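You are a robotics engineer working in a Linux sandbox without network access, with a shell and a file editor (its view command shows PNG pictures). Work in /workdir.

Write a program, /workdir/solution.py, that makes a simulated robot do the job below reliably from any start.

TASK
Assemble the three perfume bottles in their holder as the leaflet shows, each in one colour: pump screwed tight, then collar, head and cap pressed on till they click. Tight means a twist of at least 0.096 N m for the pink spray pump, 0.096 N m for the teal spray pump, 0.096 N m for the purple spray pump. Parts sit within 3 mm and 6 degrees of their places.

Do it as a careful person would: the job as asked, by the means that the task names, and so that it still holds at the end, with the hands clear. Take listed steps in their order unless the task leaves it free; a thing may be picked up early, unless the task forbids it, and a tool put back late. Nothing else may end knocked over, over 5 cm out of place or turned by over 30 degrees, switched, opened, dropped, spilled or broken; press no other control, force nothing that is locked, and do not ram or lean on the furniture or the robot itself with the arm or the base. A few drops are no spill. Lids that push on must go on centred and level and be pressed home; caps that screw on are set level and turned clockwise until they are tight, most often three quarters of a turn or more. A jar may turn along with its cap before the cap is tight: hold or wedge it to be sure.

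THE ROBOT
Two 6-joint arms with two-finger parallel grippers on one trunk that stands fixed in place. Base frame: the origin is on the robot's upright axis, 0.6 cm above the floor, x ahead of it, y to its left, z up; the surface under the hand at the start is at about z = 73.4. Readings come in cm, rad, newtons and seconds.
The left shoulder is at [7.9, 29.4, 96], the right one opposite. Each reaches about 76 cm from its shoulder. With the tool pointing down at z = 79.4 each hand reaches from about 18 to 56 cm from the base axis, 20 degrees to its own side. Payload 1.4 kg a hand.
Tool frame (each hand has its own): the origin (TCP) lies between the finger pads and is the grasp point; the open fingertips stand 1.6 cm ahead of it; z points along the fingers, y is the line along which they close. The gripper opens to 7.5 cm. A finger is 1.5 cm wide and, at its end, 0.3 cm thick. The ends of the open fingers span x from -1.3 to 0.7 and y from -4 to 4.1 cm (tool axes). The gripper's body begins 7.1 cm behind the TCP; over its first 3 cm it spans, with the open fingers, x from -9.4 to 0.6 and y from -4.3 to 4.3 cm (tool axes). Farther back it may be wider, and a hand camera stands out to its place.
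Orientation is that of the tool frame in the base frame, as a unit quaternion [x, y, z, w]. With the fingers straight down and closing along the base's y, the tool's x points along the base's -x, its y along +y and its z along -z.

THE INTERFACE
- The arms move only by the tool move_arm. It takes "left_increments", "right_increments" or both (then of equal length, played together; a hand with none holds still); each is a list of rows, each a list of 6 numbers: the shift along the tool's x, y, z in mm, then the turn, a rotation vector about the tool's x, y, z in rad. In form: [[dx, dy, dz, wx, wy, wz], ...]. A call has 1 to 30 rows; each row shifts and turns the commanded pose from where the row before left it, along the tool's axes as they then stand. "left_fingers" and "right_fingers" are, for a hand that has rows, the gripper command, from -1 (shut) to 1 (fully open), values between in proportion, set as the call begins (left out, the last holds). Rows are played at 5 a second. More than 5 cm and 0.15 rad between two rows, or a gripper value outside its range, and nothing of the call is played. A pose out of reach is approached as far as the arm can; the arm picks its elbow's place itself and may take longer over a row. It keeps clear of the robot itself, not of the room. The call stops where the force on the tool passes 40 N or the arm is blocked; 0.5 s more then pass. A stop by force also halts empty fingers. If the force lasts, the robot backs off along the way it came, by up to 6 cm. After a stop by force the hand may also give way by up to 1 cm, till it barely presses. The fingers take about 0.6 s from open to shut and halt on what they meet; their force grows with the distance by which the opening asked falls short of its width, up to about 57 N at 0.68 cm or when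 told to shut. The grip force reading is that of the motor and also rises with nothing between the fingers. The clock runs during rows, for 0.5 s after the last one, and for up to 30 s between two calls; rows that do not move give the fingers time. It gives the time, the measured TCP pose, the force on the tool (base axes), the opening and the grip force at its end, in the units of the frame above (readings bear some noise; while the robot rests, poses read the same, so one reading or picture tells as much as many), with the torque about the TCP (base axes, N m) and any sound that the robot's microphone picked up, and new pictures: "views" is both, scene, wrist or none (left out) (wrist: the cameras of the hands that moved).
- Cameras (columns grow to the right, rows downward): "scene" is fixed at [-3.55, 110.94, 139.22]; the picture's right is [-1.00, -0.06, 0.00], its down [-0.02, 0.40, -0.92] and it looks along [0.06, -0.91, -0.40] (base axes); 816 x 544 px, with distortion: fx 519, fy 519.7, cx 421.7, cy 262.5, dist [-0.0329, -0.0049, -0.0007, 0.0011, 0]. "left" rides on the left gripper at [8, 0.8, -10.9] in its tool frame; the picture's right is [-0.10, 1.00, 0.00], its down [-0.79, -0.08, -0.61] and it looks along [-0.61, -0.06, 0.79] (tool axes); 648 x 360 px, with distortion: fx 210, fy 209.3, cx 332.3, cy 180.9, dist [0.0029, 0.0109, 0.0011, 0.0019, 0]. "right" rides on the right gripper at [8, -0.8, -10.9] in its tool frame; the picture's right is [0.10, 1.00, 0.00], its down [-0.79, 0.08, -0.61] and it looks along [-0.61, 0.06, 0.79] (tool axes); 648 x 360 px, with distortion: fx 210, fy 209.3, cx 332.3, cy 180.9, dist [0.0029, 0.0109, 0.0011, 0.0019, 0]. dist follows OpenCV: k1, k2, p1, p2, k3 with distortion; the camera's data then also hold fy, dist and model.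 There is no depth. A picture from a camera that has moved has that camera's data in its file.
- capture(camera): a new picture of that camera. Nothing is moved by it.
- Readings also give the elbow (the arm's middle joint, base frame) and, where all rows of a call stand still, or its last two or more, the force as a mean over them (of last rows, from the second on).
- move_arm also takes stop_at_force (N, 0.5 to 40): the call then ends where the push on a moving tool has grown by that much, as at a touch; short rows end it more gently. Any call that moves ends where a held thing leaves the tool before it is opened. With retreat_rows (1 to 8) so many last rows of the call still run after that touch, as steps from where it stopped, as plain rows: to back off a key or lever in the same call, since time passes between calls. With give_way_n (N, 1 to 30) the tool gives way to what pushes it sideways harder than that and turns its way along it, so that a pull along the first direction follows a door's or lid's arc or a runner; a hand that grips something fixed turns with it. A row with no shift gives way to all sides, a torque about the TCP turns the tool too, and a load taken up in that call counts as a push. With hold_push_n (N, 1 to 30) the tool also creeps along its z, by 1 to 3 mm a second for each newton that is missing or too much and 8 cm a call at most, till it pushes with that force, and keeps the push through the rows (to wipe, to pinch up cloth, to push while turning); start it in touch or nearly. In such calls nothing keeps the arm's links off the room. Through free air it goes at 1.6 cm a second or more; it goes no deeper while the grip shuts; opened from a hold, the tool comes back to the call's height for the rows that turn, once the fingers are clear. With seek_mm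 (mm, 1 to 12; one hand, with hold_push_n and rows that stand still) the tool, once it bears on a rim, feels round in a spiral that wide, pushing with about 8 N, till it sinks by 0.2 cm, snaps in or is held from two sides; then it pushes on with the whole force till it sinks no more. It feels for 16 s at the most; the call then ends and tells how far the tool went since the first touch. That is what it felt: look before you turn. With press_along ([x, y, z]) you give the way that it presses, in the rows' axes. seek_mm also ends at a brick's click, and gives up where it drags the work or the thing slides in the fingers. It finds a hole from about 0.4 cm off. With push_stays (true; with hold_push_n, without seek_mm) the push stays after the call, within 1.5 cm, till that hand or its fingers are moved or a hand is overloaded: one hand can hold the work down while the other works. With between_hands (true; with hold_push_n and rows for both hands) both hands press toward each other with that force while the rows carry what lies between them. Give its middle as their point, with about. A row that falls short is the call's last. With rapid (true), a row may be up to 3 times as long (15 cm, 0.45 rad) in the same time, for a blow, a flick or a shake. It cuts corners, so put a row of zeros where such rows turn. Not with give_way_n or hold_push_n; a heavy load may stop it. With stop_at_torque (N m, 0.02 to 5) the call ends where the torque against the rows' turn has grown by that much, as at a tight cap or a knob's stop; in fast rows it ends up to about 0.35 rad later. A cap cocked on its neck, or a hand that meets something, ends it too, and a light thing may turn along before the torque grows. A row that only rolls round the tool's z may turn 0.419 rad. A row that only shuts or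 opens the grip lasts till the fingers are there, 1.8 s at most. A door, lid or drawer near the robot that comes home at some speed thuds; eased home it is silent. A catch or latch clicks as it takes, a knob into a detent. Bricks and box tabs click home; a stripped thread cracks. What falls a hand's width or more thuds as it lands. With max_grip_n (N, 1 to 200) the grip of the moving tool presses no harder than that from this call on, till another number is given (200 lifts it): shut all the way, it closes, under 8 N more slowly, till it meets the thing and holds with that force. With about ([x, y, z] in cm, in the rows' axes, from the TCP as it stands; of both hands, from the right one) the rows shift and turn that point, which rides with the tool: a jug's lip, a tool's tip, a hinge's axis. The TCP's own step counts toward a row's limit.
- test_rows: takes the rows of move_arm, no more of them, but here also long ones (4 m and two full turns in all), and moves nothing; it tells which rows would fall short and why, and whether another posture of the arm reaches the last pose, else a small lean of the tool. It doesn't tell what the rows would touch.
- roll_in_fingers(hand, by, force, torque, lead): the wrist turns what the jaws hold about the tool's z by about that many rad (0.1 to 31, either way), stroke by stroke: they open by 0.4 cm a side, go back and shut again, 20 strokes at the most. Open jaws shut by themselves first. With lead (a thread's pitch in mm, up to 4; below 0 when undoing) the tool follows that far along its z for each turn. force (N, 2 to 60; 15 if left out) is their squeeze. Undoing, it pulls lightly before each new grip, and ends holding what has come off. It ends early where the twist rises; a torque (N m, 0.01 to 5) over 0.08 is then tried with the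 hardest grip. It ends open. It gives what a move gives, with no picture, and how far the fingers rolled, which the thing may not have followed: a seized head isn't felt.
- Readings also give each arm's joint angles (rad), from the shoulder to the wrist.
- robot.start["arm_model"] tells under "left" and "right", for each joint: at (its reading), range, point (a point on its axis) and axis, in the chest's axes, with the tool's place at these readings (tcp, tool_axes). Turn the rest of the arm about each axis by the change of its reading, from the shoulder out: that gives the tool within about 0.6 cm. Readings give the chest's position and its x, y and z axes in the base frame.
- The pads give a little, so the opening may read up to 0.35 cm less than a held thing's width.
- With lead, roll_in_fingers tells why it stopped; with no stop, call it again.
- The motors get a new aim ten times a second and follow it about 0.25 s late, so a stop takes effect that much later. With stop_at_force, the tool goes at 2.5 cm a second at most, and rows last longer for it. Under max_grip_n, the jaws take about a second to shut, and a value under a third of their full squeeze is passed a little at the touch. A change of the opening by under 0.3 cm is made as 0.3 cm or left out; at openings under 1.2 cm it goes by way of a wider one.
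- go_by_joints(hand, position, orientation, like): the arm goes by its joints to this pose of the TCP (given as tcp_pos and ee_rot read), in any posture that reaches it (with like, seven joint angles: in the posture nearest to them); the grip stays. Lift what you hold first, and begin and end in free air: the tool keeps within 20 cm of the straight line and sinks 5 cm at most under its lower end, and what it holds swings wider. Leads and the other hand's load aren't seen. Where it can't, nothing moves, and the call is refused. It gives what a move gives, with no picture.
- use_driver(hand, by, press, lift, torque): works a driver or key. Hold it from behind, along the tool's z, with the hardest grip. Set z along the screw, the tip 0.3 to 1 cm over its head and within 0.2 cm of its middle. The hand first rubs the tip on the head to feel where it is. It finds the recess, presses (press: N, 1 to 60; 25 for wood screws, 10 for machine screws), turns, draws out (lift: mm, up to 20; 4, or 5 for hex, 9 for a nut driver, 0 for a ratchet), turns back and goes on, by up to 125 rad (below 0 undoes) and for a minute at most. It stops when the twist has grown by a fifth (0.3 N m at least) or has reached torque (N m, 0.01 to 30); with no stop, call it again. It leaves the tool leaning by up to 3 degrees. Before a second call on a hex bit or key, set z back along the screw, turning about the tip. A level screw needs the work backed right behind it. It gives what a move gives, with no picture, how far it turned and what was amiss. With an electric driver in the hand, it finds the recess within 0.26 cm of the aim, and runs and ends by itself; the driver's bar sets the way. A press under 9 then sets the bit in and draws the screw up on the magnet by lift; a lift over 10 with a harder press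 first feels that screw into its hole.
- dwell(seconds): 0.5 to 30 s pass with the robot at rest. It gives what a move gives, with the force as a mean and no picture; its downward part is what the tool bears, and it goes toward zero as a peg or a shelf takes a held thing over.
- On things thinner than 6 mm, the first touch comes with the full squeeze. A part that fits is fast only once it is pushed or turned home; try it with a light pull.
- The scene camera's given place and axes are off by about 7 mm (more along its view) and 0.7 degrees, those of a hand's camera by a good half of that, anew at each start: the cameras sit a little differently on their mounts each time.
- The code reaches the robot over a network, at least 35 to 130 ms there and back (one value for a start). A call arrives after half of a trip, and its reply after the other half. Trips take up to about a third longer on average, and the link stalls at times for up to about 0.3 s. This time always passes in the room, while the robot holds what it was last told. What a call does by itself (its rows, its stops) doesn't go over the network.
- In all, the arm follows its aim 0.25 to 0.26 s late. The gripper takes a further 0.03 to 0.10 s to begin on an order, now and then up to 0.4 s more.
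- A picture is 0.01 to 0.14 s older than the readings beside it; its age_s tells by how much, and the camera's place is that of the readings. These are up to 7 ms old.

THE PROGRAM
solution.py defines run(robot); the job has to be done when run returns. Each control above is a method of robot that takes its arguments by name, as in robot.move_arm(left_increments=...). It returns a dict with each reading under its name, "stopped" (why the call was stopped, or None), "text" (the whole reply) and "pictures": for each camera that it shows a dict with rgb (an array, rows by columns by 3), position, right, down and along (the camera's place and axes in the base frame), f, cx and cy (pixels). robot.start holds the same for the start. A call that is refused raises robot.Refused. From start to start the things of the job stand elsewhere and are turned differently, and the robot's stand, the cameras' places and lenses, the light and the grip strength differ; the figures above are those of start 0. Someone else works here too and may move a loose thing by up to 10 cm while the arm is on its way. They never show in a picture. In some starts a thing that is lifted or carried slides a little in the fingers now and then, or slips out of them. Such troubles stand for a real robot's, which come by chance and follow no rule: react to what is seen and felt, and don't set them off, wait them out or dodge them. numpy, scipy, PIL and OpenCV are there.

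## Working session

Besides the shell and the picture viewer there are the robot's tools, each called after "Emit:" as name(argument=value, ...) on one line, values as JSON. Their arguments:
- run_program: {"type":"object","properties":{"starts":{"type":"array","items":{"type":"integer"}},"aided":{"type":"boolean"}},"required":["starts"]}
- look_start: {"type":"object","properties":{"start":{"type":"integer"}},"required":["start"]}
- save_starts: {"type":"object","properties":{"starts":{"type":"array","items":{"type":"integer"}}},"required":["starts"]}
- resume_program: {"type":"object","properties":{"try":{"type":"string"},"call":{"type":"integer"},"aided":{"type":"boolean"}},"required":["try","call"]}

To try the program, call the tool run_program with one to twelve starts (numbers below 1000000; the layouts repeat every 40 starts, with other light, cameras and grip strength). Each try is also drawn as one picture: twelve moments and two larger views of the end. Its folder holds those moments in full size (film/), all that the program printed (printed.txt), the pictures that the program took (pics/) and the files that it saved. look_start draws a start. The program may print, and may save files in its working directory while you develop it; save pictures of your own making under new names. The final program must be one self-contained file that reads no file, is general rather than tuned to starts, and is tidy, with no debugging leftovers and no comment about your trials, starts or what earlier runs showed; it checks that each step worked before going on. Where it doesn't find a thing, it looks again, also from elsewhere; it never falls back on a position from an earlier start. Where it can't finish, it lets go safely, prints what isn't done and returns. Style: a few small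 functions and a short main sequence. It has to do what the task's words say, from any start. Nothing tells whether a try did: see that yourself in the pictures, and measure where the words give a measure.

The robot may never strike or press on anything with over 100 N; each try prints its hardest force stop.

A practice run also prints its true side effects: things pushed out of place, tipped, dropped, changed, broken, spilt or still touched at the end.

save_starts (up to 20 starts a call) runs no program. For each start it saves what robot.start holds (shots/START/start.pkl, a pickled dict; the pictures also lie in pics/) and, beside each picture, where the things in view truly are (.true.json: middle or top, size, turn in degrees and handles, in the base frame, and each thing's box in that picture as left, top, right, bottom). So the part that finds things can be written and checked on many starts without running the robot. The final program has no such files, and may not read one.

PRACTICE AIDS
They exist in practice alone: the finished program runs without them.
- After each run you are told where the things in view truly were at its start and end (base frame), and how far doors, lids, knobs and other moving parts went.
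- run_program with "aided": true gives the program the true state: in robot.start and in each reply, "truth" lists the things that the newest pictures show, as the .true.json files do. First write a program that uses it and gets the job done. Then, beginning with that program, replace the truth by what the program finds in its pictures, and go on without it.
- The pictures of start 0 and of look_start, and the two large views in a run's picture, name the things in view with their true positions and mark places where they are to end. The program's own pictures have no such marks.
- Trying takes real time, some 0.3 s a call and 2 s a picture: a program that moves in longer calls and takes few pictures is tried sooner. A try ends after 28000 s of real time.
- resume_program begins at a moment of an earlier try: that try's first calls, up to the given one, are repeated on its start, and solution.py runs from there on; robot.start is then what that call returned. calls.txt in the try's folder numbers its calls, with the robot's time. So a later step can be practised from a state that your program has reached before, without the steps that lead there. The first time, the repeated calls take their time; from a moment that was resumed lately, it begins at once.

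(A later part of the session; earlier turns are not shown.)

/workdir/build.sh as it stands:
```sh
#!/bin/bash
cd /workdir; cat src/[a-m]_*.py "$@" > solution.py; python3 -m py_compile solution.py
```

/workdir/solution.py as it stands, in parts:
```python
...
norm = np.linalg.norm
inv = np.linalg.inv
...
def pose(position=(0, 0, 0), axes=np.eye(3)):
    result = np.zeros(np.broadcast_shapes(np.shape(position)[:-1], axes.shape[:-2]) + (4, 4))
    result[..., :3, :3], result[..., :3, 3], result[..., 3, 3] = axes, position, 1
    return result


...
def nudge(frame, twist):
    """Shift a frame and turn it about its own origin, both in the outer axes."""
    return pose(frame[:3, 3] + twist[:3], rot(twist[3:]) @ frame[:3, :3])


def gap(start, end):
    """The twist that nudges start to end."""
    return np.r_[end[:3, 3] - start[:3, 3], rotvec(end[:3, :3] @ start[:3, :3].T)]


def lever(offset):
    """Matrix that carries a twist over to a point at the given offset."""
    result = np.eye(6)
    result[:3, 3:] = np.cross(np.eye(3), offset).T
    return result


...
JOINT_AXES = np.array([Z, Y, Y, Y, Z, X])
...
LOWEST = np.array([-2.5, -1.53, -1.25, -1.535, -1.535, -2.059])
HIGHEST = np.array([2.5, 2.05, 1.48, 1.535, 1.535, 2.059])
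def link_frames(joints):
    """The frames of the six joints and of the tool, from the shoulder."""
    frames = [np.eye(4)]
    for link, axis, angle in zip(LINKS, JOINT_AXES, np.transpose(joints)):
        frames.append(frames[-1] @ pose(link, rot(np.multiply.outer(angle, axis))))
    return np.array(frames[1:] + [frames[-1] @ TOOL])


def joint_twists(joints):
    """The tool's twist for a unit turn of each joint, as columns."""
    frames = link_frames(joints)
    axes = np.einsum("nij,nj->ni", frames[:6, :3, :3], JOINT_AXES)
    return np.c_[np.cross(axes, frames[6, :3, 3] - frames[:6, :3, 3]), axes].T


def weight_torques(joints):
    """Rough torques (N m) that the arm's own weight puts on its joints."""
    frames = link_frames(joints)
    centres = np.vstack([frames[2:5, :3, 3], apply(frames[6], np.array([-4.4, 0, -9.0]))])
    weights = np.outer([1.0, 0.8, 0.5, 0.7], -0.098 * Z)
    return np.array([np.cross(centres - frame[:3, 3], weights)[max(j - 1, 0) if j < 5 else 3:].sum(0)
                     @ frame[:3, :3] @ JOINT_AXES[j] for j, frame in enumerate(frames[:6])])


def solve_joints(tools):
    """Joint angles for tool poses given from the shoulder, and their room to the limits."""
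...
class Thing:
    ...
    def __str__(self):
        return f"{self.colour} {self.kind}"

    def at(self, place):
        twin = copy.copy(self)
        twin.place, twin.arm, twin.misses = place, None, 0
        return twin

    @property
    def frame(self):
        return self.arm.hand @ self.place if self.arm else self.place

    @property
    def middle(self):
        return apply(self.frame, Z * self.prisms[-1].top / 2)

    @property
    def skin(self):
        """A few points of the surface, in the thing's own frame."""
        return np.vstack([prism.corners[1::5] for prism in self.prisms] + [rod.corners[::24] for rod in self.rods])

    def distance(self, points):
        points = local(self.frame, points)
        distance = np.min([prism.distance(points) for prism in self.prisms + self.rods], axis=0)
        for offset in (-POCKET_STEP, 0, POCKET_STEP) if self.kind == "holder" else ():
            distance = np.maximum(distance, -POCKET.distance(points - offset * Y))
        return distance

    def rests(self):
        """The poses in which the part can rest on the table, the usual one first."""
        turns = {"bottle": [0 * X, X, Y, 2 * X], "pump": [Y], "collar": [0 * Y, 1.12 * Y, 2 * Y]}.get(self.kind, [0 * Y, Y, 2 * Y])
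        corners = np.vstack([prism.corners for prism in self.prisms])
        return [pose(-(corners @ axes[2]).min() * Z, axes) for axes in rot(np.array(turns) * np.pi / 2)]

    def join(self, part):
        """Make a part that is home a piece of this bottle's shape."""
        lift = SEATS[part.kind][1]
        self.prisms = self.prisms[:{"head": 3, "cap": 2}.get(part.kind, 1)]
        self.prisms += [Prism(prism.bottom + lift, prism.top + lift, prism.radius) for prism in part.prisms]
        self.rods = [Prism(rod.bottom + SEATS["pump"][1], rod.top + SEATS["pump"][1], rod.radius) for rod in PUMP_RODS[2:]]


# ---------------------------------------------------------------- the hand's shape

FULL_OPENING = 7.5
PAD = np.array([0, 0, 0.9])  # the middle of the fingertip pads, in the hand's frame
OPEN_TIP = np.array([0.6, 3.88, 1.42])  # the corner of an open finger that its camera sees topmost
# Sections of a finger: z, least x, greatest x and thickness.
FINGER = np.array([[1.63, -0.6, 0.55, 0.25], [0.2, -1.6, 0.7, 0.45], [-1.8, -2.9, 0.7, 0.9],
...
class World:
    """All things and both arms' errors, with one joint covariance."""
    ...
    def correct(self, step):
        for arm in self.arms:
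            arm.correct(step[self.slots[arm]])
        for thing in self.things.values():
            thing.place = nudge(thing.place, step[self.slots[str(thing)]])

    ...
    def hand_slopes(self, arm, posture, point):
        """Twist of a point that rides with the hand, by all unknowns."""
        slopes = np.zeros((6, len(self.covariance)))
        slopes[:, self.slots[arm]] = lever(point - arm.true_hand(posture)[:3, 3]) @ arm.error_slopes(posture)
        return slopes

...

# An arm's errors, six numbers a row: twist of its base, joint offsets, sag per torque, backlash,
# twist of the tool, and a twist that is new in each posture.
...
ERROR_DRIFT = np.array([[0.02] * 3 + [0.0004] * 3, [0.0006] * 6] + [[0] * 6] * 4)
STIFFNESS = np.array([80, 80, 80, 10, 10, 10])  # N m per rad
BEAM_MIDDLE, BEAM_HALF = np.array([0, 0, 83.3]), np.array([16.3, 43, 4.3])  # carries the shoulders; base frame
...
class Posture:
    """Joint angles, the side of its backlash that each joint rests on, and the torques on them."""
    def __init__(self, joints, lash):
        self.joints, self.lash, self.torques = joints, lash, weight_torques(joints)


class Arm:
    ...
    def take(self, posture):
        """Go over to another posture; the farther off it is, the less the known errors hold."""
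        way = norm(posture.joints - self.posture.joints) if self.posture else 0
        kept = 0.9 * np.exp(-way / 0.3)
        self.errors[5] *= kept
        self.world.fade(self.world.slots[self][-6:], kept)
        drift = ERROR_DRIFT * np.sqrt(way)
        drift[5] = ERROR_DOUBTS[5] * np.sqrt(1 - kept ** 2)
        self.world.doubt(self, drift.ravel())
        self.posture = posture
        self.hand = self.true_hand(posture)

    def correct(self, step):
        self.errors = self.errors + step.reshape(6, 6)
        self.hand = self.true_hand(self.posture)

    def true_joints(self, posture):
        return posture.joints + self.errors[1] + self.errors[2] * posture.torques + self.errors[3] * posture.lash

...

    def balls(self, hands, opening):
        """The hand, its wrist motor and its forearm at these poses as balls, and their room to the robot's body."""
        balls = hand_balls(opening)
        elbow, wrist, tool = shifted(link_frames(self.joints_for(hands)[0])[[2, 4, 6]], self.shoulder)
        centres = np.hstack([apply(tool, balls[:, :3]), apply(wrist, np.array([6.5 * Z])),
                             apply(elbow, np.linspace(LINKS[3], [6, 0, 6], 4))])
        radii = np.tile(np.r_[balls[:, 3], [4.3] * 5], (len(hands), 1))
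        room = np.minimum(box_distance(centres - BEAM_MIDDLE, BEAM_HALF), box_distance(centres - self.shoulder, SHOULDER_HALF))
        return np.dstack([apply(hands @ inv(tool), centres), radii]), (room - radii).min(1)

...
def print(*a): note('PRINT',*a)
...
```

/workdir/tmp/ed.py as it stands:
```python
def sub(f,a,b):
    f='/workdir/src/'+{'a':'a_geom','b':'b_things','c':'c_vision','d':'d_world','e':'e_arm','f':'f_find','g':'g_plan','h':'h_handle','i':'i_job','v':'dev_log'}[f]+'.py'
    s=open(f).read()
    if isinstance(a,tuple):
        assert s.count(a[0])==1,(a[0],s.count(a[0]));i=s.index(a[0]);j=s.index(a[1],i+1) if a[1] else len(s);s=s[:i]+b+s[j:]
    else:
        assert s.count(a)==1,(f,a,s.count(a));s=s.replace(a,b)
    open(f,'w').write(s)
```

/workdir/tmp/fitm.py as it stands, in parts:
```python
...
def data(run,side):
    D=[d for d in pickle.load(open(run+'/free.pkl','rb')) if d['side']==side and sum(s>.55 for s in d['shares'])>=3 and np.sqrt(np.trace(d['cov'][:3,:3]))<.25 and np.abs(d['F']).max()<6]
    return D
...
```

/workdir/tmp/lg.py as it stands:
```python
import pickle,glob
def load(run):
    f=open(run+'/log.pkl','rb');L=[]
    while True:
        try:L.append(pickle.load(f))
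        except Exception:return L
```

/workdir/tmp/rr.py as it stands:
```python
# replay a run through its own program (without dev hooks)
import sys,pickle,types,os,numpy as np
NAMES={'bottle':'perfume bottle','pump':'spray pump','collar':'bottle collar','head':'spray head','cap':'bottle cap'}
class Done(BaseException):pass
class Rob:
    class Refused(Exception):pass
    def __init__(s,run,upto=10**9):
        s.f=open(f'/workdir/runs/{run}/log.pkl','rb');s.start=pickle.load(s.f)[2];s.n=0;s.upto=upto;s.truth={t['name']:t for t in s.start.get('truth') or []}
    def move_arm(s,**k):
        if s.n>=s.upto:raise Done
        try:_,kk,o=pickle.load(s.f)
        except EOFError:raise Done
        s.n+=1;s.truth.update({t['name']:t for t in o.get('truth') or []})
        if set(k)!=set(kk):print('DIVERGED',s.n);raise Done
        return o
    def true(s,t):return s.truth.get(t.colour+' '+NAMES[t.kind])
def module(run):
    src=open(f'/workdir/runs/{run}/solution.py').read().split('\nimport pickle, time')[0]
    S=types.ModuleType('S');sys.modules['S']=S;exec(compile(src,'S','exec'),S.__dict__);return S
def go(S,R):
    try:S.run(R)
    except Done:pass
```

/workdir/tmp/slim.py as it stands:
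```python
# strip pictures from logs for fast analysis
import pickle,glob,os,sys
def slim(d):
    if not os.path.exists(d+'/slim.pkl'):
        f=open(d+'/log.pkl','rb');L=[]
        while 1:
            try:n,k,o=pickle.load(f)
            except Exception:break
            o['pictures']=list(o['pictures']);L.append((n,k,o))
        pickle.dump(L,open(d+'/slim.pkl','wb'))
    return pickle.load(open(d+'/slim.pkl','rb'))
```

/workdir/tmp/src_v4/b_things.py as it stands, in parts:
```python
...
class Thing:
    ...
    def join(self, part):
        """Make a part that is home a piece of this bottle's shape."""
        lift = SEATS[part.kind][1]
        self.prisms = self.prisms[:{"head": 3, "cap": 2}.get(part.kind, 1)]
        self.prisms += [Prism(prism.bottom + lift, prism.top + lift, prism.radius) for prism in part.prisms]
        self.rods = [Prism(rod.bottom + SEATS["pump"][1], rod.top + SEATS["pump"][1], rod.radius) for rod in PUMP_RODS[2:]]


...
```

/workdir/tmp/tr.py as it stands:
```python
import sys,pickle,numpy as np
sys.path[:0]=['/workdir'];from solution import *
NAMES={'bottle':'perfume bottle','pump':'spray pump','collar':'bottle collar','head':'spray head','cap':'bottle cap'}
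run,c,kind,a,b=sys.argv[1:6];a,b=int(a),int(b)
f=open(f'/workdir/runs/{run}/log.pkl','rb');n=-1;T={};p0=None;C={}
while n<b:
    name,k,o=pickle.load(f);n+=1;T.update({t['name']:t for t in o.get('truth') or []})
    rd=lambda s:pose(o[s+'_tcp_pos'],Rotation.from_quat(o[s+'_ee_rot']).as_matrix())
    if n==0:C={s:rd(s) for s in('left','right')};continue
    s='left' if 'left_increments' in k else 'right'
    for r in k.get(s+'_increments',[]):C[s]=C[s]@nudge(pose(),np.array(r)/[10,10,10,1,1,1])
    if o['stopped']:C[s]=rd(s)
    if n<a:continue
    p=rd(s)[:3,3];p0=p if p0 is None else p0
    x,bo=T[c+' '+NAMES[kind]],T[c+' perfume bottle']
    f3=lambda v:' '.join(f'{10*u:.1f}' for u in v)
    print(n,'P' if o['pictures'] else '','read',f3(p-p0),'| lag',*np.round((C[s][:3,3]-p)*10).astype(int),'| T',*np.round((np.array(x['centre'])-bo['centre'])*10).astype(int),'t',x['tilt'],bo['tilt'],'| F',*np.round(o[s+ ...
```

```bash
cd /workdir && export OMP_NUM_THREADS=1 && python3 - <<'E'
import sys;sys.path[:0]=['tmp']
from ed import sub
sub('a',('def joint_twists','def weight_torques'),'''def joint_twists(joints):
    """The tool's twist for a unit turn of each joint, as columns."""
    frames = link_frames(joints)[..., :3, :]
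    axes = np.einsum("n...ij,nj->n...i", frames[:6, ..., :3], JOINT_AXES)
    return np.moveaxis(np.concatenate([np.cross(axes, frames[6, ..., 3] - frames[:6, ..., 3]), axes], -1), 0, -1)


def shifting_rates(joints):
    """The joints' turns that shift the tool along x and y, as columns; damped where the arm is stretched."""
    twists = joint_twists(joints) / np.array([100, 100, 100, 1, 1, 1])[:, None]
    crosswise = np.swapaxes(twists, -1, -2)
    return np.linalg.solve(crosswise @ twists + 0.015 ** 2 * np.eye(6), crosswise[..., :2]) / 100


''')
sub('e',("# An arm's errors","STIFFNESS"),'''# An arm's errors, six numbers a row: shift of the tool (x, y) with height and turn of the base, joint offsets,
# sag per torque, backlash, twist of the tool, and a twist that is new in each posture.
USUAL_ERRORS = np.array([[0.2, 0, -74.0, 0, -0.016, 0], [0] * 6, [0, 0.0009, 0.0004, 0.011, 0.018, 0],
                         [0.0022, 0.0004, 0.0003, 0.0004, 0.0007, 0.0007], [0] * 6, [0] * 6])
ERROR_DOUBTS = np.array([[0.4, 0.4, 1.0, 0.004, 0.006, 0.003], [0.012, 0.015, 0.015, 0.055, 0.04, 0.045],
                         [0, 0.001, 0.002, 0.004, 0.006, 0.004], [0.0005] * 6,
                         [0.3, 0.3, 0.3, 0.008, 0.012, 0.025], [0.04] * 3 + [0.0015] * 3])
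ERROR_DRIFT = np.array([[0.02] * 3 + [0.0004] * 3, [0.0006] * 6] + [[0] * 6] * 4)
ASTRAY = np.array([[0] * 6] * 5 + [[0.5] * 3 + [0.015] * 3])  # doubt about an arm whose picture doesn't fit
# Most of the shift makes up for the joint offsets in a middle posture, and it turns no joint by more than this.
MIDDLE_TWISTS, MOST_SHIFTING = joint_twists(np.array([0, 0.2, 0.15, 1.22, 0, 0]))[:2], 0.16
''')
sub('e',"""        self.joints, self.lash, self.torques = joints, lash, weight_torques(joints)
""","""        self.joints, self.lash, self.torques = joints, lash, weight_torques(joints)
""")
sub('e',"        self.errors[5] *= kept\n","        self.errors = np.vstack([self.errors[:5], kept * self.errors[5]])\n")
sub('e',('    def true_joints','    def balls'),'''    @property
    def base(self):
        return nudge(pose(self.shoulder), self.errors[0] * [0, 0, 1, 1, 1, 1])

    def shifting(self, joints):
        """The joint errors that shift the tool, and their rates per shift."""
        rates, shift = shifting_rates(joints), self.errors[0, :2] - MIDDLE_TWISTS @ self.errors[1]
        rates = rates / np.maximum(np.abs(rates @ shift).max(-1) / MOST_SHIFTING, 1)[..., None, None]
        return rates @ shift, rates

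    def joint_errors(self, joints, torques):
        return self.shifting(joints)[0] + self.errors[1] + self.errors[2] * torques

    def true_joints(self, posture):
        return posture.joints + self.joint_errors(posture.joints, posture.torques) + self.errors[3] * posture.lash

    def true_hand(self, posture):
        return nudge(self.base @ link_frames(self.true_joints(posture))[6] @ nudge(pose(), self.errors[4]), self.errors[5])

    def error_slopes(self, posture):
        hand, twists = self.true_hand(posture), joint_twists(self.true_joints(posture))
        shifts = twists @ self.shifting(posture.joints)[1]
        return np.hstack([shifts, lever(hand[:3, 3] - self.base[:3, 3])[:, 2:], twists - shifts @ MIDDLE_TWISTS,
                          twists * posture.torques, twists * posture.lash, np.kron(np.eye(2), hand[:3, :3]), np.eye(6)])

    def joints_for(self, hands, torques=None, rounds=1):
        """Joint readings that bring the hand to true poses, and their room to the limits."""
        joints = true = solve_joints(inv(self.base) @ hands @ inv(nudge(pose(), self.errors[4])))[0]
        for _ in range(rounds):
            joints = true - self.joint_errors(joints, self.posture.torques if torques is None else torques)
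        return joints, np.minimum(np.minimum(joints - LOWEST, HIGHEST - joints).min(-1), true[..., 2] - LOWEST[2])

    def exact_joints(self, hand):
        return self.joints_for(hand, weight_torques(self.joints_for(hand)[0]), 4)[0]

    def hands_at(self, joints):
        true = joints + self.joint_errors(joints, self.posture.torques)
        return self.base @ link_frames(true)[6] @ nudge(pose(), self.errors[4])

''')
E
./build.sh; cd tmp; cat > kf.py <<'E'
# sequential filter on freely fitted hand poses: size of innovations
import sys;sys.path[:0]=['/workdir']
from fitm import *
import solution as N
def go2(M,run,side):
    R=Rob(os.path.basename(run));w=M.World(R);a=w.arms[side=='right'];out=[]
    for d in data(run,side):
        a.take(M.Posture(d['q'],d['lash']));t0=M.gap(a.hand,d['hand']);ch=0
        for _ in range(3):
            H=w.hand_slopes(a,a.posture,a.hand[:3,3]);Sg=H@w.covariance@H.T+d['cov'];K=w.covariance@H.T@np.linalg.inv(Sg)
            st=K@(M.gap(a.hand,d['hand'])+H@(ch+np.zeros(len(K))))-ch;ch=ch+st;w.correct(st)
        w.covariance=w.covariance-K@H@w.covariance
        out.append([d['n'],np.linalg.norm(t0[:3]),np.degrees(np.linalg.norm(t0[3:])),t0@np.linalg.solve(Sg,t0)/6,np.linalg.norm(t0[:2])])
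    o=np.array(out);x=o[o[:,0]>42]
    return f"first {o[0,4]:.2f} pos {np.median(x[:,1]):.2f} {x[:,1].max():.2f}@{x[x[:,1].argmax(),0]:.0f} ang {np.median(x[:,2]):.2f} {x[:,2].max():.2f} chi {np.median(x[:,3]):.1f}"
for run in sorted(glob.glob('/workdir/runs/029_*')):
    for side in('left','right'):print(run[-2:],side[0],go2(S,run,side),'|',go2(N,run,side))
E
python3 kf.py
```

```text
21 l first 0.51 pos 0.08 0.28@148 ang 0.19 1.04 chi 0.5 | first 0.24 pos 0.09 0.28@148 ang 0.19 0.96 chi 0.5
21 r first 0.34 pos 0.16 0.28@86 ang 0.28 0.57 chi 0.8 | first 0.40 pos 0.15 0.27@86 ang 0.27 0.51 chi 0.9
22 l first 1.16 pos 0.08 0.32@45 ang 0.23 1.06 chi 0.7 | first 0.67 pos 0.07 0.34@45 ang 0.21 0.99 chi 0.8
22 r first 0.65 pos 0.10 0.84@234 ang 0.23 10.03 chi 0.9 | first 0.57 pos 0.09 0.71@234 ang 0.22 9.97 chi 0.9
23 l first 1.21 pos 0.14 0.42@289 ang 0.32 0.88 chi 1.4 | first 1.09 pos 0.11 0.37@479 ang 0.26 0.85 chi 0.9
23 r first 1.33 pos 0.10 0.21@194 ang 0.23 1.59 chi 0.9 | first 0.94 pos 0.10 0.24@194 ang 0.21 1.57 chi 0.9
24 l first 0.42 pos 0.09 0.43@1843 ang 0.22 3.60 chi 0.6 | first 0.94 pos 0.08 0.42@1843 ang 0.23 3.60 chi 0.7
24 r first 0.97 pos 0.22 0.77@836 ang 0.29 1.03 chi 2.4 | first 1.25 pos 0.11 0.39@1062 ang 0.23 0.76 chi 0.7
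25 l first 1.09 pos 0.07 0.35@1171 ang 0.21 1.33 chi 0.5 | first 0.68 pos 0.07 0.34@1171 ang 0.21 1.29 chi 0.6
25 r first 0.77 pos 0.14 0.37@734 ang 0.30 0.55 chi 0.6 | first 0.55 pos 0.15 0.31@734 ang 0.28 0.67 chi 0.6
26 l first 0.77 pos 0.07 0.22@756 ang 0.21 0.63 chi 0.6 | first 0.23 pos 0.07 0.22@756 ang 0.22 0.64 chi 0.6
26 r first 0.24 pos 0.06 0.32@291 ang 0.20 0.84 chi 0.5 | first 0.52 pos 0.07 0.32@291 ang 0.22 0.83 chi 0.5
27 l first 0.38 pos 0.09 0.48@783 ang 0.24 5.74 chi 0.7 | first 0.34 pos 0.09 0.48@783 ang 0.24 5.74 chi 0.7
27 r first 0.43 pos 0.19 1.25@103 ang 0.28 5.92 chi 2.0 | first 0.40 pos 0.13 1.21@1276 ang 0.24 5.74 chi 1.2
28 l first 0.65 pos 0.07 0.27@929 ang 0.19 0.61 chi 0.5 | first 0.14 pos 0.07 0.26@929 ang 0.18 0.57 chi 0.5
28 r first 0.53 pos 0.07 0.32@92 ang 0.18 0.84 chi 0.5 | first 0.43 pos 0.07 0.32@92 ang 0.18 0.83 chi 0.5
```

```bash
cd /workdir/tmp && export OMP_NUM_THREADS=1 && python3 show.py 029_start21 m 223 225 227 229 268 270 272 && python3 tr.py 029_start21 purple bottle 219 272 | grep -E " P |^26[0-7]"
```

```text
219 P read 0.0 0.0 0.0 | lag -1 0 -2 | T 0 0 0 t 0 0 | F -1 0 1 
221 P read -0.5 -0.1 -1.3 | lag -1 0 -1 | T 0 0 0 t 0 0 | F 1 -1 2 
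223 P read -3.5 2.4 81.8 | lag 3 -2 6 | T 0 0 0 t 1 1 | F 0 -1 -2 
225 P read 156.5 -277.2 94.5 | lag 4 -2 2 | T 0 0 0 t 1 1 | F -3 2 -2 
227 P read 161.7 -280.0 47.2 | lag 3 -2 -2 | T 0 0 0 t 1 1 | F 0 -1 0 
234 P read 164.8 -277.5 28.4 | lag 3 -2 7 | T 0 0 0 t 6 6 | F 0 1 -1 
260  read 166.2 -278.9 9.9 | lag 0 -1 -1 | T 0 0 0 t 7 7 | F 0 0 -1 
261  read 166.1 -279.2 10.0 | lag 0 -1 -3 | T 0 0 0 t 7 7 | F 3 -2 2 
262  read 166.3 -278.3 9.4 | lag 0 -2 -3 | T 0 0 0 t 7 7 | F -1 1 2 
263  read 165.8 -278.6 9.0 | lag 1 -2 -5 | T 0 0 0 t 7 7 | F -3 1 1 
264  read 166.0 -278.4 9.0 | lag 1 -2 -5 | T 0 0 0 t 7 7 | F -4 3 2 
265  read 165.9 -278.4 8.4 | lag -6 2 -16 | T 0 0 0 t 7 7 | F -4 2 5 
266  read 165.5 -279.0 9.1 | lag 2 -1 5 | T 0 0 0 t 7 7 | F -6 4 -1 
267  read 165.8 -279.7 9.9 | lag 2 0 4 | T 0 0 0 t 7 7 | F 3 -1 -1 
268 P read 165.8 -279.7 9.9 | lag 2 0 4 | T 0 0 0 t 7 7 | F 2 0 0 
270 P read 167.3 -280.0 47.5 | lag 0 0 7 | T 0 0 0 t 7 7 | F 0 0 0 
272 P read 167.6 -280.4 108.3 | lag 0 1 -4 | T 0 0 0 t 7 7 | F -5 3 -1 
```

View /workdir/tmp/a.png

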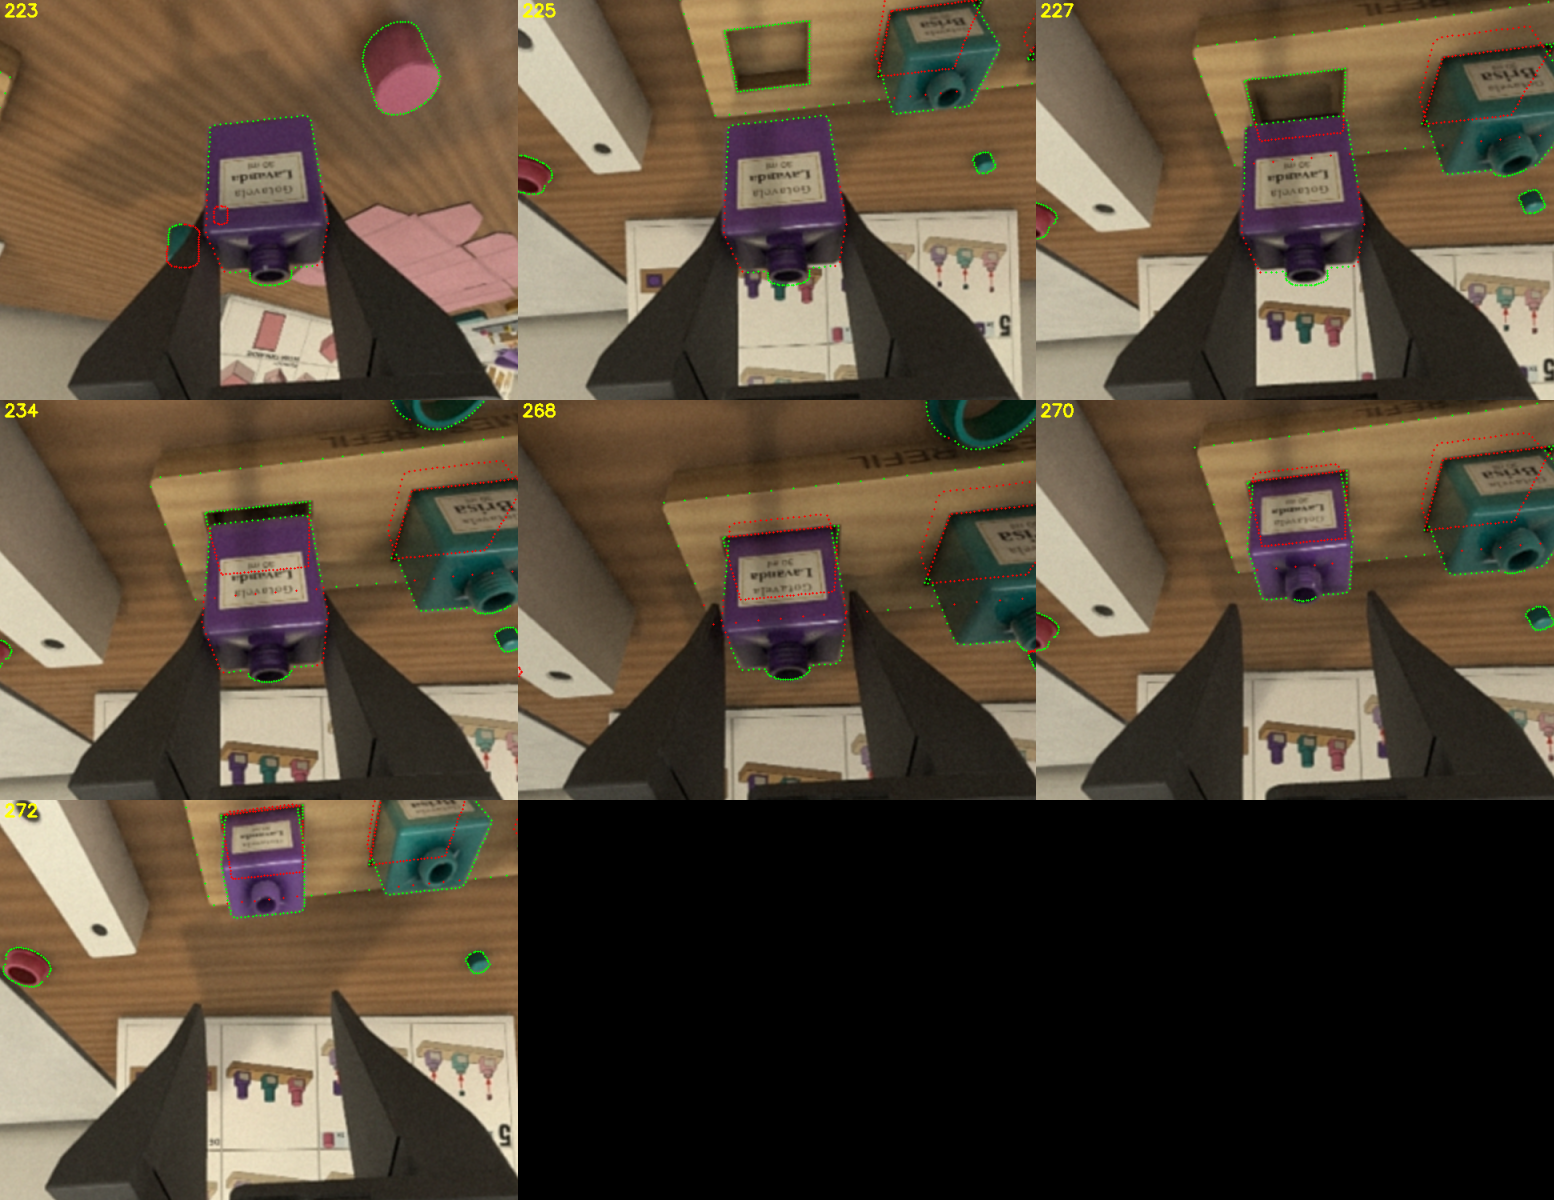

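```bash
cd /workdir/tmp && export OMP_NUM_THREADS=1 && cat > btilt.py <<'E'
from slim import *
import numpy as np,sys
for run in sorted(sum([glob.glob('/workdir/runs/'+a) for a in sys.argv[1:]],[])):
    L=slim(run);f=open(run+'/saves.pkl','rb');T={};m=0;out={}
    while 1:
        try:n,d=pickle.load(f)
        except EOFError:break
        for _,_,o in L[m:n+1]:T.update({t['name']:t for t in o.get('truth') or []})
        m=n
        for t in d['things']:
            x=T.get(t['colour']+' perfume bottle')
            if t['kind']=='bottle' and t['handled'] and t['place'][2,3]>.3:
                out.setdefault(t['colour'],[]).append(f"{np.degrees(np.arccos(min(1,t['place'][2,2]))):.0f}/{x['tilt']}"+(f"^{t['place'][2,3]-.58:.2f}" if abs(t['place'][2,3]-.58)>.12 else ''))
    for c,v in out.items():
        if any(x not in('0/0','1/0','0/1','1/1') for x in v):print(run[-2:],c,' '.join(v))
    F=np.array([np.linalg.norm(o[('left' if 'left_increments' in k else 'right')+'_ft_force']) for _,k,o in L[1:] if o['pictures']])
    print('   F at pictures',np.percentile(F,[50,90,99,100]).round(1))
E
python3 btilt.py '029_*'
```

```text
21 pink 0/0^-0.28 0/0^-0.17 0/0^-0.12 0/0^-0.12 0/0^-0.15 1/0 1/0 1/0 1/0
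21 purple 0/7^0.25 1/7^0.22 1/7^0.21 2/7^0.20 4/7^0.21 4/0^0.22
   F at pictures [1.4 2.9 4.6 5.6]
22 pink 0/0 0/0 0/0 0/0 0/0 0/0 0/0 0/0 0/0 1/0 1/0 1/0 1/0 1/0^-0.13 1/0 1/0 0/0 0/0 0/0 0/0 0/0
22 teal 0/0^-0.14 0/0^-0.14 0/0^-0.14 0/0 0/0 0/0 0/0 0/0 0/0 0/0 0/0 0/0 0/0 1/0 0/0 0/0 0/0^-0.15 0/0 0/0 1/0^-0.21
   F at pictures [1.3 2.5 3.3 4.4]
   F at pictures [ 1.5  2.9 13.3 15. ]
24 teal 90/90^1.50 90/90^1.29 90/90^1.29 0/0 0/0 0/0 0/0 0/0 0/0 0/0 0/0 0/0 0/0 0/0 0/0 0/0 0/0 0/0 0/0 0/0 0/0 0/0 0/0 0/0 0/0^-0.22
   F at pictures [ 1.5  2.9  5.6 10.2]
25 pink 0/0 0/0 0/0 0/0 0/0 0/0 1/0 1/0 1/0 2/0 2/0^-0.13 1/0 2/0 1/0 1/0 1/0 1/0^-0.13 1/0
   F at pictures [1.2 2.2 3.3 6.6]
26 pink 0/0 0/0 0/0 0/0 0/0 0/0 1/0 0/0 0/0 0/0 0/0 0/0 0/0 0/0 0/0 0/0 0/0 0/0 10/0 0/0 0/0
26 teal 0/0 0/0 0/0 0/0 0/0 0/0 0/0 0/0 0/0 0/0 0/0 0/0 0/0 0/0 0/0 0/0 0/0 0/0 0/0 0/0^-0.12
   F at pictures [1.4 2.3 3.8 6.4]
   F at pictures [1.5 3.  4.1 9.5]
28 teal 0/0 0/0 0/0 0/0 0/0 0/0 0/0 0/0 0/0 0/0 0/0 0/0 0/0 0/0 0/0 0/0 1/0 1/0 1/0 0/0^-0.14
   F at pictures [1.5 3.1 4.1 4.4]
```

```bash
cd /workdir && grep -n "" runs/029_start26/notes.txt | sed -n '/ADVANCE pink cap/,$p' | cut -c1-170 | head -24; cat runs/029_start27/notes.txt | cut -c1-150 | sed -n 1,62p; tail -12 runs/029_start27/notes.txt | cut -c1-150
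```

```text
88:[1303] ADVANCE pink cap [42.26 15.66  1.75] up 1.00 cpu 97
89:[1303]   plan pink cap 6.9 left seat lean 12 rel 12 w 3.28
90:[1325]   picked 3.2 27.3 [-0.24 -0.03 -0.04 -0.   -0.   -0.  ]
91:[1329]   low {'pink cap': (0.44, 0)}
92:[1334]   low {'pink cap': (0.36, 0)}
93:[1365]   lower 0.2 -0.5 -2.8 T [ 0.3 -0.2] top 10.2 yaw 168.0 tilt 14 btilt 0
94:[1374]   press False 21 3.2 T [ 0.3 -0.2] top 9.9 yaw 168.0 tilt 13 btilt 1
95:[1378]   low {'pink cap': (0.0, 0)}
96:[1378]   sticks False T [ 0.3 -0.2] top 10.6 yaw 168.0 tilt 13 btilt 0
97:[1383]   low {'pink cap': (0.31, 0)}
98:[1401]   lower 0.4 -0.1 13.3 T [ 0.5 -0.1] top 10.8 yaw 167.0 tilt 7 btilt 0
99:[1429]   lower -0.6 -1.5 0.7 T [ 0.3 -0.1] top 9.6 yaw 167.0 tilt 8 btilt 1
100:[1437]   ! {'heard': 'snap'} 
101:[1438]   press True 21 3.2 T [0.1 0. ] top 9.1 yaw 167.0 tilt 1 btilt 1
102:[1444] ADVANCE pink bottle [41.01  4.56  5.05] up 0.99 cpu 100
103:[1444]   plan pink bottle 6.6 left seat lean 13 rel 6 w 4.16
104:[1464]   picked 4.17 21.6 [-0.25 -0.01 -0.17 -0.   -0.   -0.  ]
105:[1501]   lower 0.5 -0.7 -0.6 T [41.0, 5.7, 77.3] tilt 2
106:[1508] ADVANCE teal cap [45.87 -2.54  1.78] up 1.00 cpu 102
107:[1508]   plan teal cap 6.9 right seat lean 12 rel 12 w 3.28
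108:[1530]   picked 3.2 26.3 [-0.11  0.    0.02  0.   -0.    0.  ]
109:[1568]   lower -0.0 -0.1 -0.1 T [0.1 0. ] top 9.2 yaw -42.0 tilt 0 btilt 0
110:[1572]   ! {'heard': 'snap'} 
111:[1573]   press True 21 3.2 T [0. 0.] top 9.1 yaw -42.0 tilt 0 btilt 0
[42]   plan pink pump 3.4 right [31.55  8.36  1.08] lean 37 rel -78 w 0.3
[55] PRINT Trying again, since the right jaws shut to 0.0 cm on something 0.3 cm wide.
[57]   plan pink pump 2.6 left [31.55  8.35  1.08] lean 30 rel -84 w 0.3
[78] PRINT Trying again, since the left jaws shut to 0.0 cm on something 0.3 cm wide.
[80]   plan pink pump 2.6 left [31.55  8.34  1.08] lean -25 rel 90 w 0.3
[96] PRINT Trying again, since the left jaws shut to 0.0 cm on something 0.3 cm wide.
[98]   plan pink pump 2.1 right [31.56  8.35  1.09] lean 30 rel -84 w 0.3
[103] PRINT Trying again, since the pink pump isn't where it was.
[105]   plan purple pump 2.9 right [31.56  8.35  1.08] lean -2 rel 102 w 0.3
[121]   picked 0.16 26.3 [ 0.04  0.   -0.04 -0.01  0.    0.  ]
[143]   lower 0.1 0.1 -1.6 T [-6.7  5. ] top 2.3 yaw -57.0 tilt 89 btilt 0
[150] SEARCH pink pump
[154]   found pink pump 0.51 [50.57 -5.15  1.05] -0.5
[154] ADVANCE pink bottle [ 58.84 -14.63   3.11] up 1.00 cpu 57
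[154]   plan pink bottle 6.4 right seat lean 30 rel 30 w 3.36
[171]   low {'pink bottle': (0.42, 0)}
[171]   picked 3.38 24.7 [ 0.14  0.02 -0.33  0.    0.    0.  ]
[203]   lower 0.9 1.1 1.6 T [51.5, 2.9, 77.6] tilt 1
[210] ADVANCE teal bottle [57.68 14.92  3.14] up 1.00 cpu 60
[210]   plan pink pump 1.9 right [34.87 18.01  1.12] lean 46 rel -60 w 0.3
[212] PRINT Trying again, since the pink pump isn't where it was.
[212] ADVANCE teal bottle [57.68 14.92  3.14] up 1.00 cpu 63
[212]   plan teal bottle 6.2 left seat lean 30 rel 30 w 4.16
[217] PRINT Trying again, since the teal bottle isn't where it was.
[217] SEARCH teal bottle
[221]   found teal bottle 0.59 [63.75 17.42  3.1 ] 1.0
[221]   found pink pump 0.4 [49.98 -5.8   1.8 ] -0.2
[221] SEARCH pink pump
[226]   found pink pump 0.61 [50.32 -5.4   1.05] -0.5
[226] ADVANCE purple bottle [37.77  2.84  3.14] up 1.00 cpu 66
[226]   plan purple bottle 6.7 right seat lean 6 rel 6 w 3.36
[244]   picked 3.4 25.4 [-0.01  0.03  0.02  0.   -0.01 -0.  ]
[280]   lower 0.3 1.0 -0.6 T [49.4, -14.0, 77.6] tilt 2
[287] ADVANCE teal bottle [63.23 17.52  3.1 ] up 1.00 cpu 68
[287]   plan pink pump 3.6 right [30.57  0.44  1.13] lean 26 rel -90 w 0.3
[302] PRINT Trying again, since the right jaws shut to 0.0 cm on something 0.3 cm wide.
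[304] ADVANCE teal bottle [63.18 17.53  3.11] up 1.00 cpu 73
[304]   plan pink pump 2.8 left [30.57  0.44  1.13] lean 32 rel -84 w 0.3
[319] PRINT Trying again, since the left jaws shut to 0.0 cm on something 0.3 cm wide.
[321] ADVANCE teal bottle [63.17 17.54  3.11] up 1.00 cpu 77
[321]   plan pink pump 2.3 right [30.57  0.44  1.14] lean 26 rel -90 w 0.3
[334] PRINT Trying again, since the right jaws shut to 0.0 cm on something 0.3 cm wide.
[336] ADVANCE teal bottle [63.17 17.54  3.12] up 1.00 cpu 82
[336]   plan pink pump 2.0 left [30.57  0.44  1.14] lean 44 rel -72 w 0.3
[355]   picked 0.16 25.4 [ 0.08 -0.03  0.16 -0.06 -0.    0.01]
[383]   lower 0.6 -0.8 -7.4 T [-19.8  -2.6] top 2.2 yaw 48.0 tilt 78 btilt 0
[390] ADVANCE teal bottle [63.15 17.54  3.12] up 1.00 cpu 98
[390]   plan teal bottle 5.8 left seat lean 42 rel 42 w 4.16
[405]   picked 4.16 25.0 [-0.44 -0.02 -0.09 -0.    0.01 -0.  ]
[442]   lower 0.6 -1.1 -0.1 T [50.3, -5.7, 77.6] tilt 1
[449] ADVANCE pink pump [30.01  1.04  0.9 ] up 0.00 cpu 101
[449]   plan pink pump 5.6 left seat lean 42 rel -48 w 2.06
[466]   low {'pink pump': (0.36, 0)}
[466]   picked 2.0 24.4 [ 0.14 -0.06  0.23 -0.01  0.22 -0.01]
[485]   lower -0.3 0.3 38.8 T [0.  0.5] top 12.6 yaw -176.0 tilt 11 btilt 0
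[511]   lower -3.2 9.8 -3.6 T [-0.1  1.9] top 9.6 yaw -177.0 tilt 36 btilt 0
[518] ADVANCE pink pump [50.81  3.46  7.1 ] up 1.00 cpu 104
[518]   plan pink pump 6.7 left seat lean 24 rel 24 w 2.06
[520] PRINT Trying again, since the pink pump isn't where it was.
[520] SEARCH pink pump
[525]   found pink pump 0.57 [47.34  9.74  1.05] 0.0
[525] ADVANCE teal pump [58.99 -0.91  1.07] up -0.01 cpu 106
[1677]   picked 3.21 24.5 [-0.05 -0.02 -0.03 -0.    0.    0.01]
[1716]   lower 0.3 -1.3 -1.4 T [0. 0.] top 9.3 yaw 149.0 tilt 1 btilt 0
[1721]   ! {'heard': 'snap'} 
[1722]   press True 21 3.16 T [0.  0.1] top 9.2 yaw 150.0 tilt 0 btilt 0
[1728] ADVANCE purple cap [59.44  5.71  1.79] up 1.00 cpu 151
[1728]   plan purple cap 6.1 left seat lean 42 rel 42 w 3.28
[1743]   picked 3.21 23.9 [-0.21 -0.03 -0.11 -0.    0.    0.  ]
[1777]   lower 0.5 -0.8 -0.7 T [0. 0.] top 9.3 yaw 167.0 tilt 1 btilt 1
[1783]   ! {'heard': 'snap'} 
[1784]   press True 21 3.21 T [0. 0.] top 9.2 yaw 167.0 tilt 0 btilt 0
[1795] PRINT All three bottles are assembled.
[1795] END cpu 153
```

```bash
cd /workdir/tmp && export OMP_NUM_THREADS=1 && python3 show.py 029_start26 z 1323 1325 1327 1329 1334 1383 && cp a.png b.png && python3 show.py 029_start27 z 460 464 466 468 470 490 && python3 -c "
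import cv2,numpy as np
cv2.imwrite('a.png',np.vstack([cv2.imread('b.png'),cv2.imread('a.png')]))"; python3 tr.py 029_start26 pink cap 1320 1384 | grep " P "; python3 tr.py 029_start27 pink pump 450 512 | grep " P "
```

```text
1321 P read -0.1 0.0 0.0 | lag 3 -1 3 | T 16 105 -19 t 0 0 | F 1 -2 -1 
1323 P read 0.6 -0.4 2.1 | lag 2 0 1 | T 16 104 -19 t 0 0 | F 1 0 0 
1325 P read 2.5 1.3 89.2 | lag 0 -1 4 | T 17 105 68 t 0 0 | F 0 0 0 
1327 P read -11.9 -103.5 154.9 | lag -3 0 0 | T 3 1 133 t 0 0 | F -1 1 -1 
1329 P read -18.6 -104.4 105.9 | lag 0 0 -2 | T -3 0 84 t 0 0 | F 1 1 0 
1334 P read -15.0 -104.3 85.4 | lag 1 0 -1 | T -1 -1 64 t 0 0 | F -1 1 0 
1378 P read -11.8 -108.6 75.5 | lag 0 -1 3 | T 3 -2 53 t 13 0 | F 1 -2 0 
1383 P read -5.4 -108.7 92.9 | lag 0 1 -1 | T 9 -4 70 t 13 0 | F -2 1 -1 
451 P read -0.8 -1.1 0.7 | lag -1 1 1 | T -199 -26 -27 t 89 0 | F 2 -1 0 
453 P read -2.5 -1.3 -41.1 | lag 0 1 -2 | T -199 -26 -27 t 89 0 | F 0 0 1 
458 P read -0.6 -2.0 -81.4 | lag 0 0 -2 | T -199 -26 -27 t 89 0 | F -1 -1 -1 
462 P read -2.1 -0.6 -90.1 | lag 2 -1 0 | T -199 -26 -27 t 89 0 | F -1 1 1 
464 P read -0.9 -1.9 -89.8 | lag 1 0 0 | T -199 -26 -26 t 89 0 | F 1 0 0 
466 P read -0.8 -1.1 -3.5 | lag 1 -1 3 | T -199 -26 59 t 88 0 | F 1 0 -1 
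468 P read 213.3 16.6 69.5 | lag 0 0 -1 | T -2 3 112 t 12 0 | F -2 0 0 
470 P read 215.7 17.9 36.3 | lag 0 0 -1 | T 1 4 79 t 11 0 | F 0 0 0 
473 P read 215.2 18.4 30.0 | lag 0 0 0 | T 0 4 73 t 11 0 | F 1 0 0 
495 P read 216.8 12.1 5.7 | lag -10 21 -60 | T 2 -1 53 t 20 0 | F -1 0 9 
```

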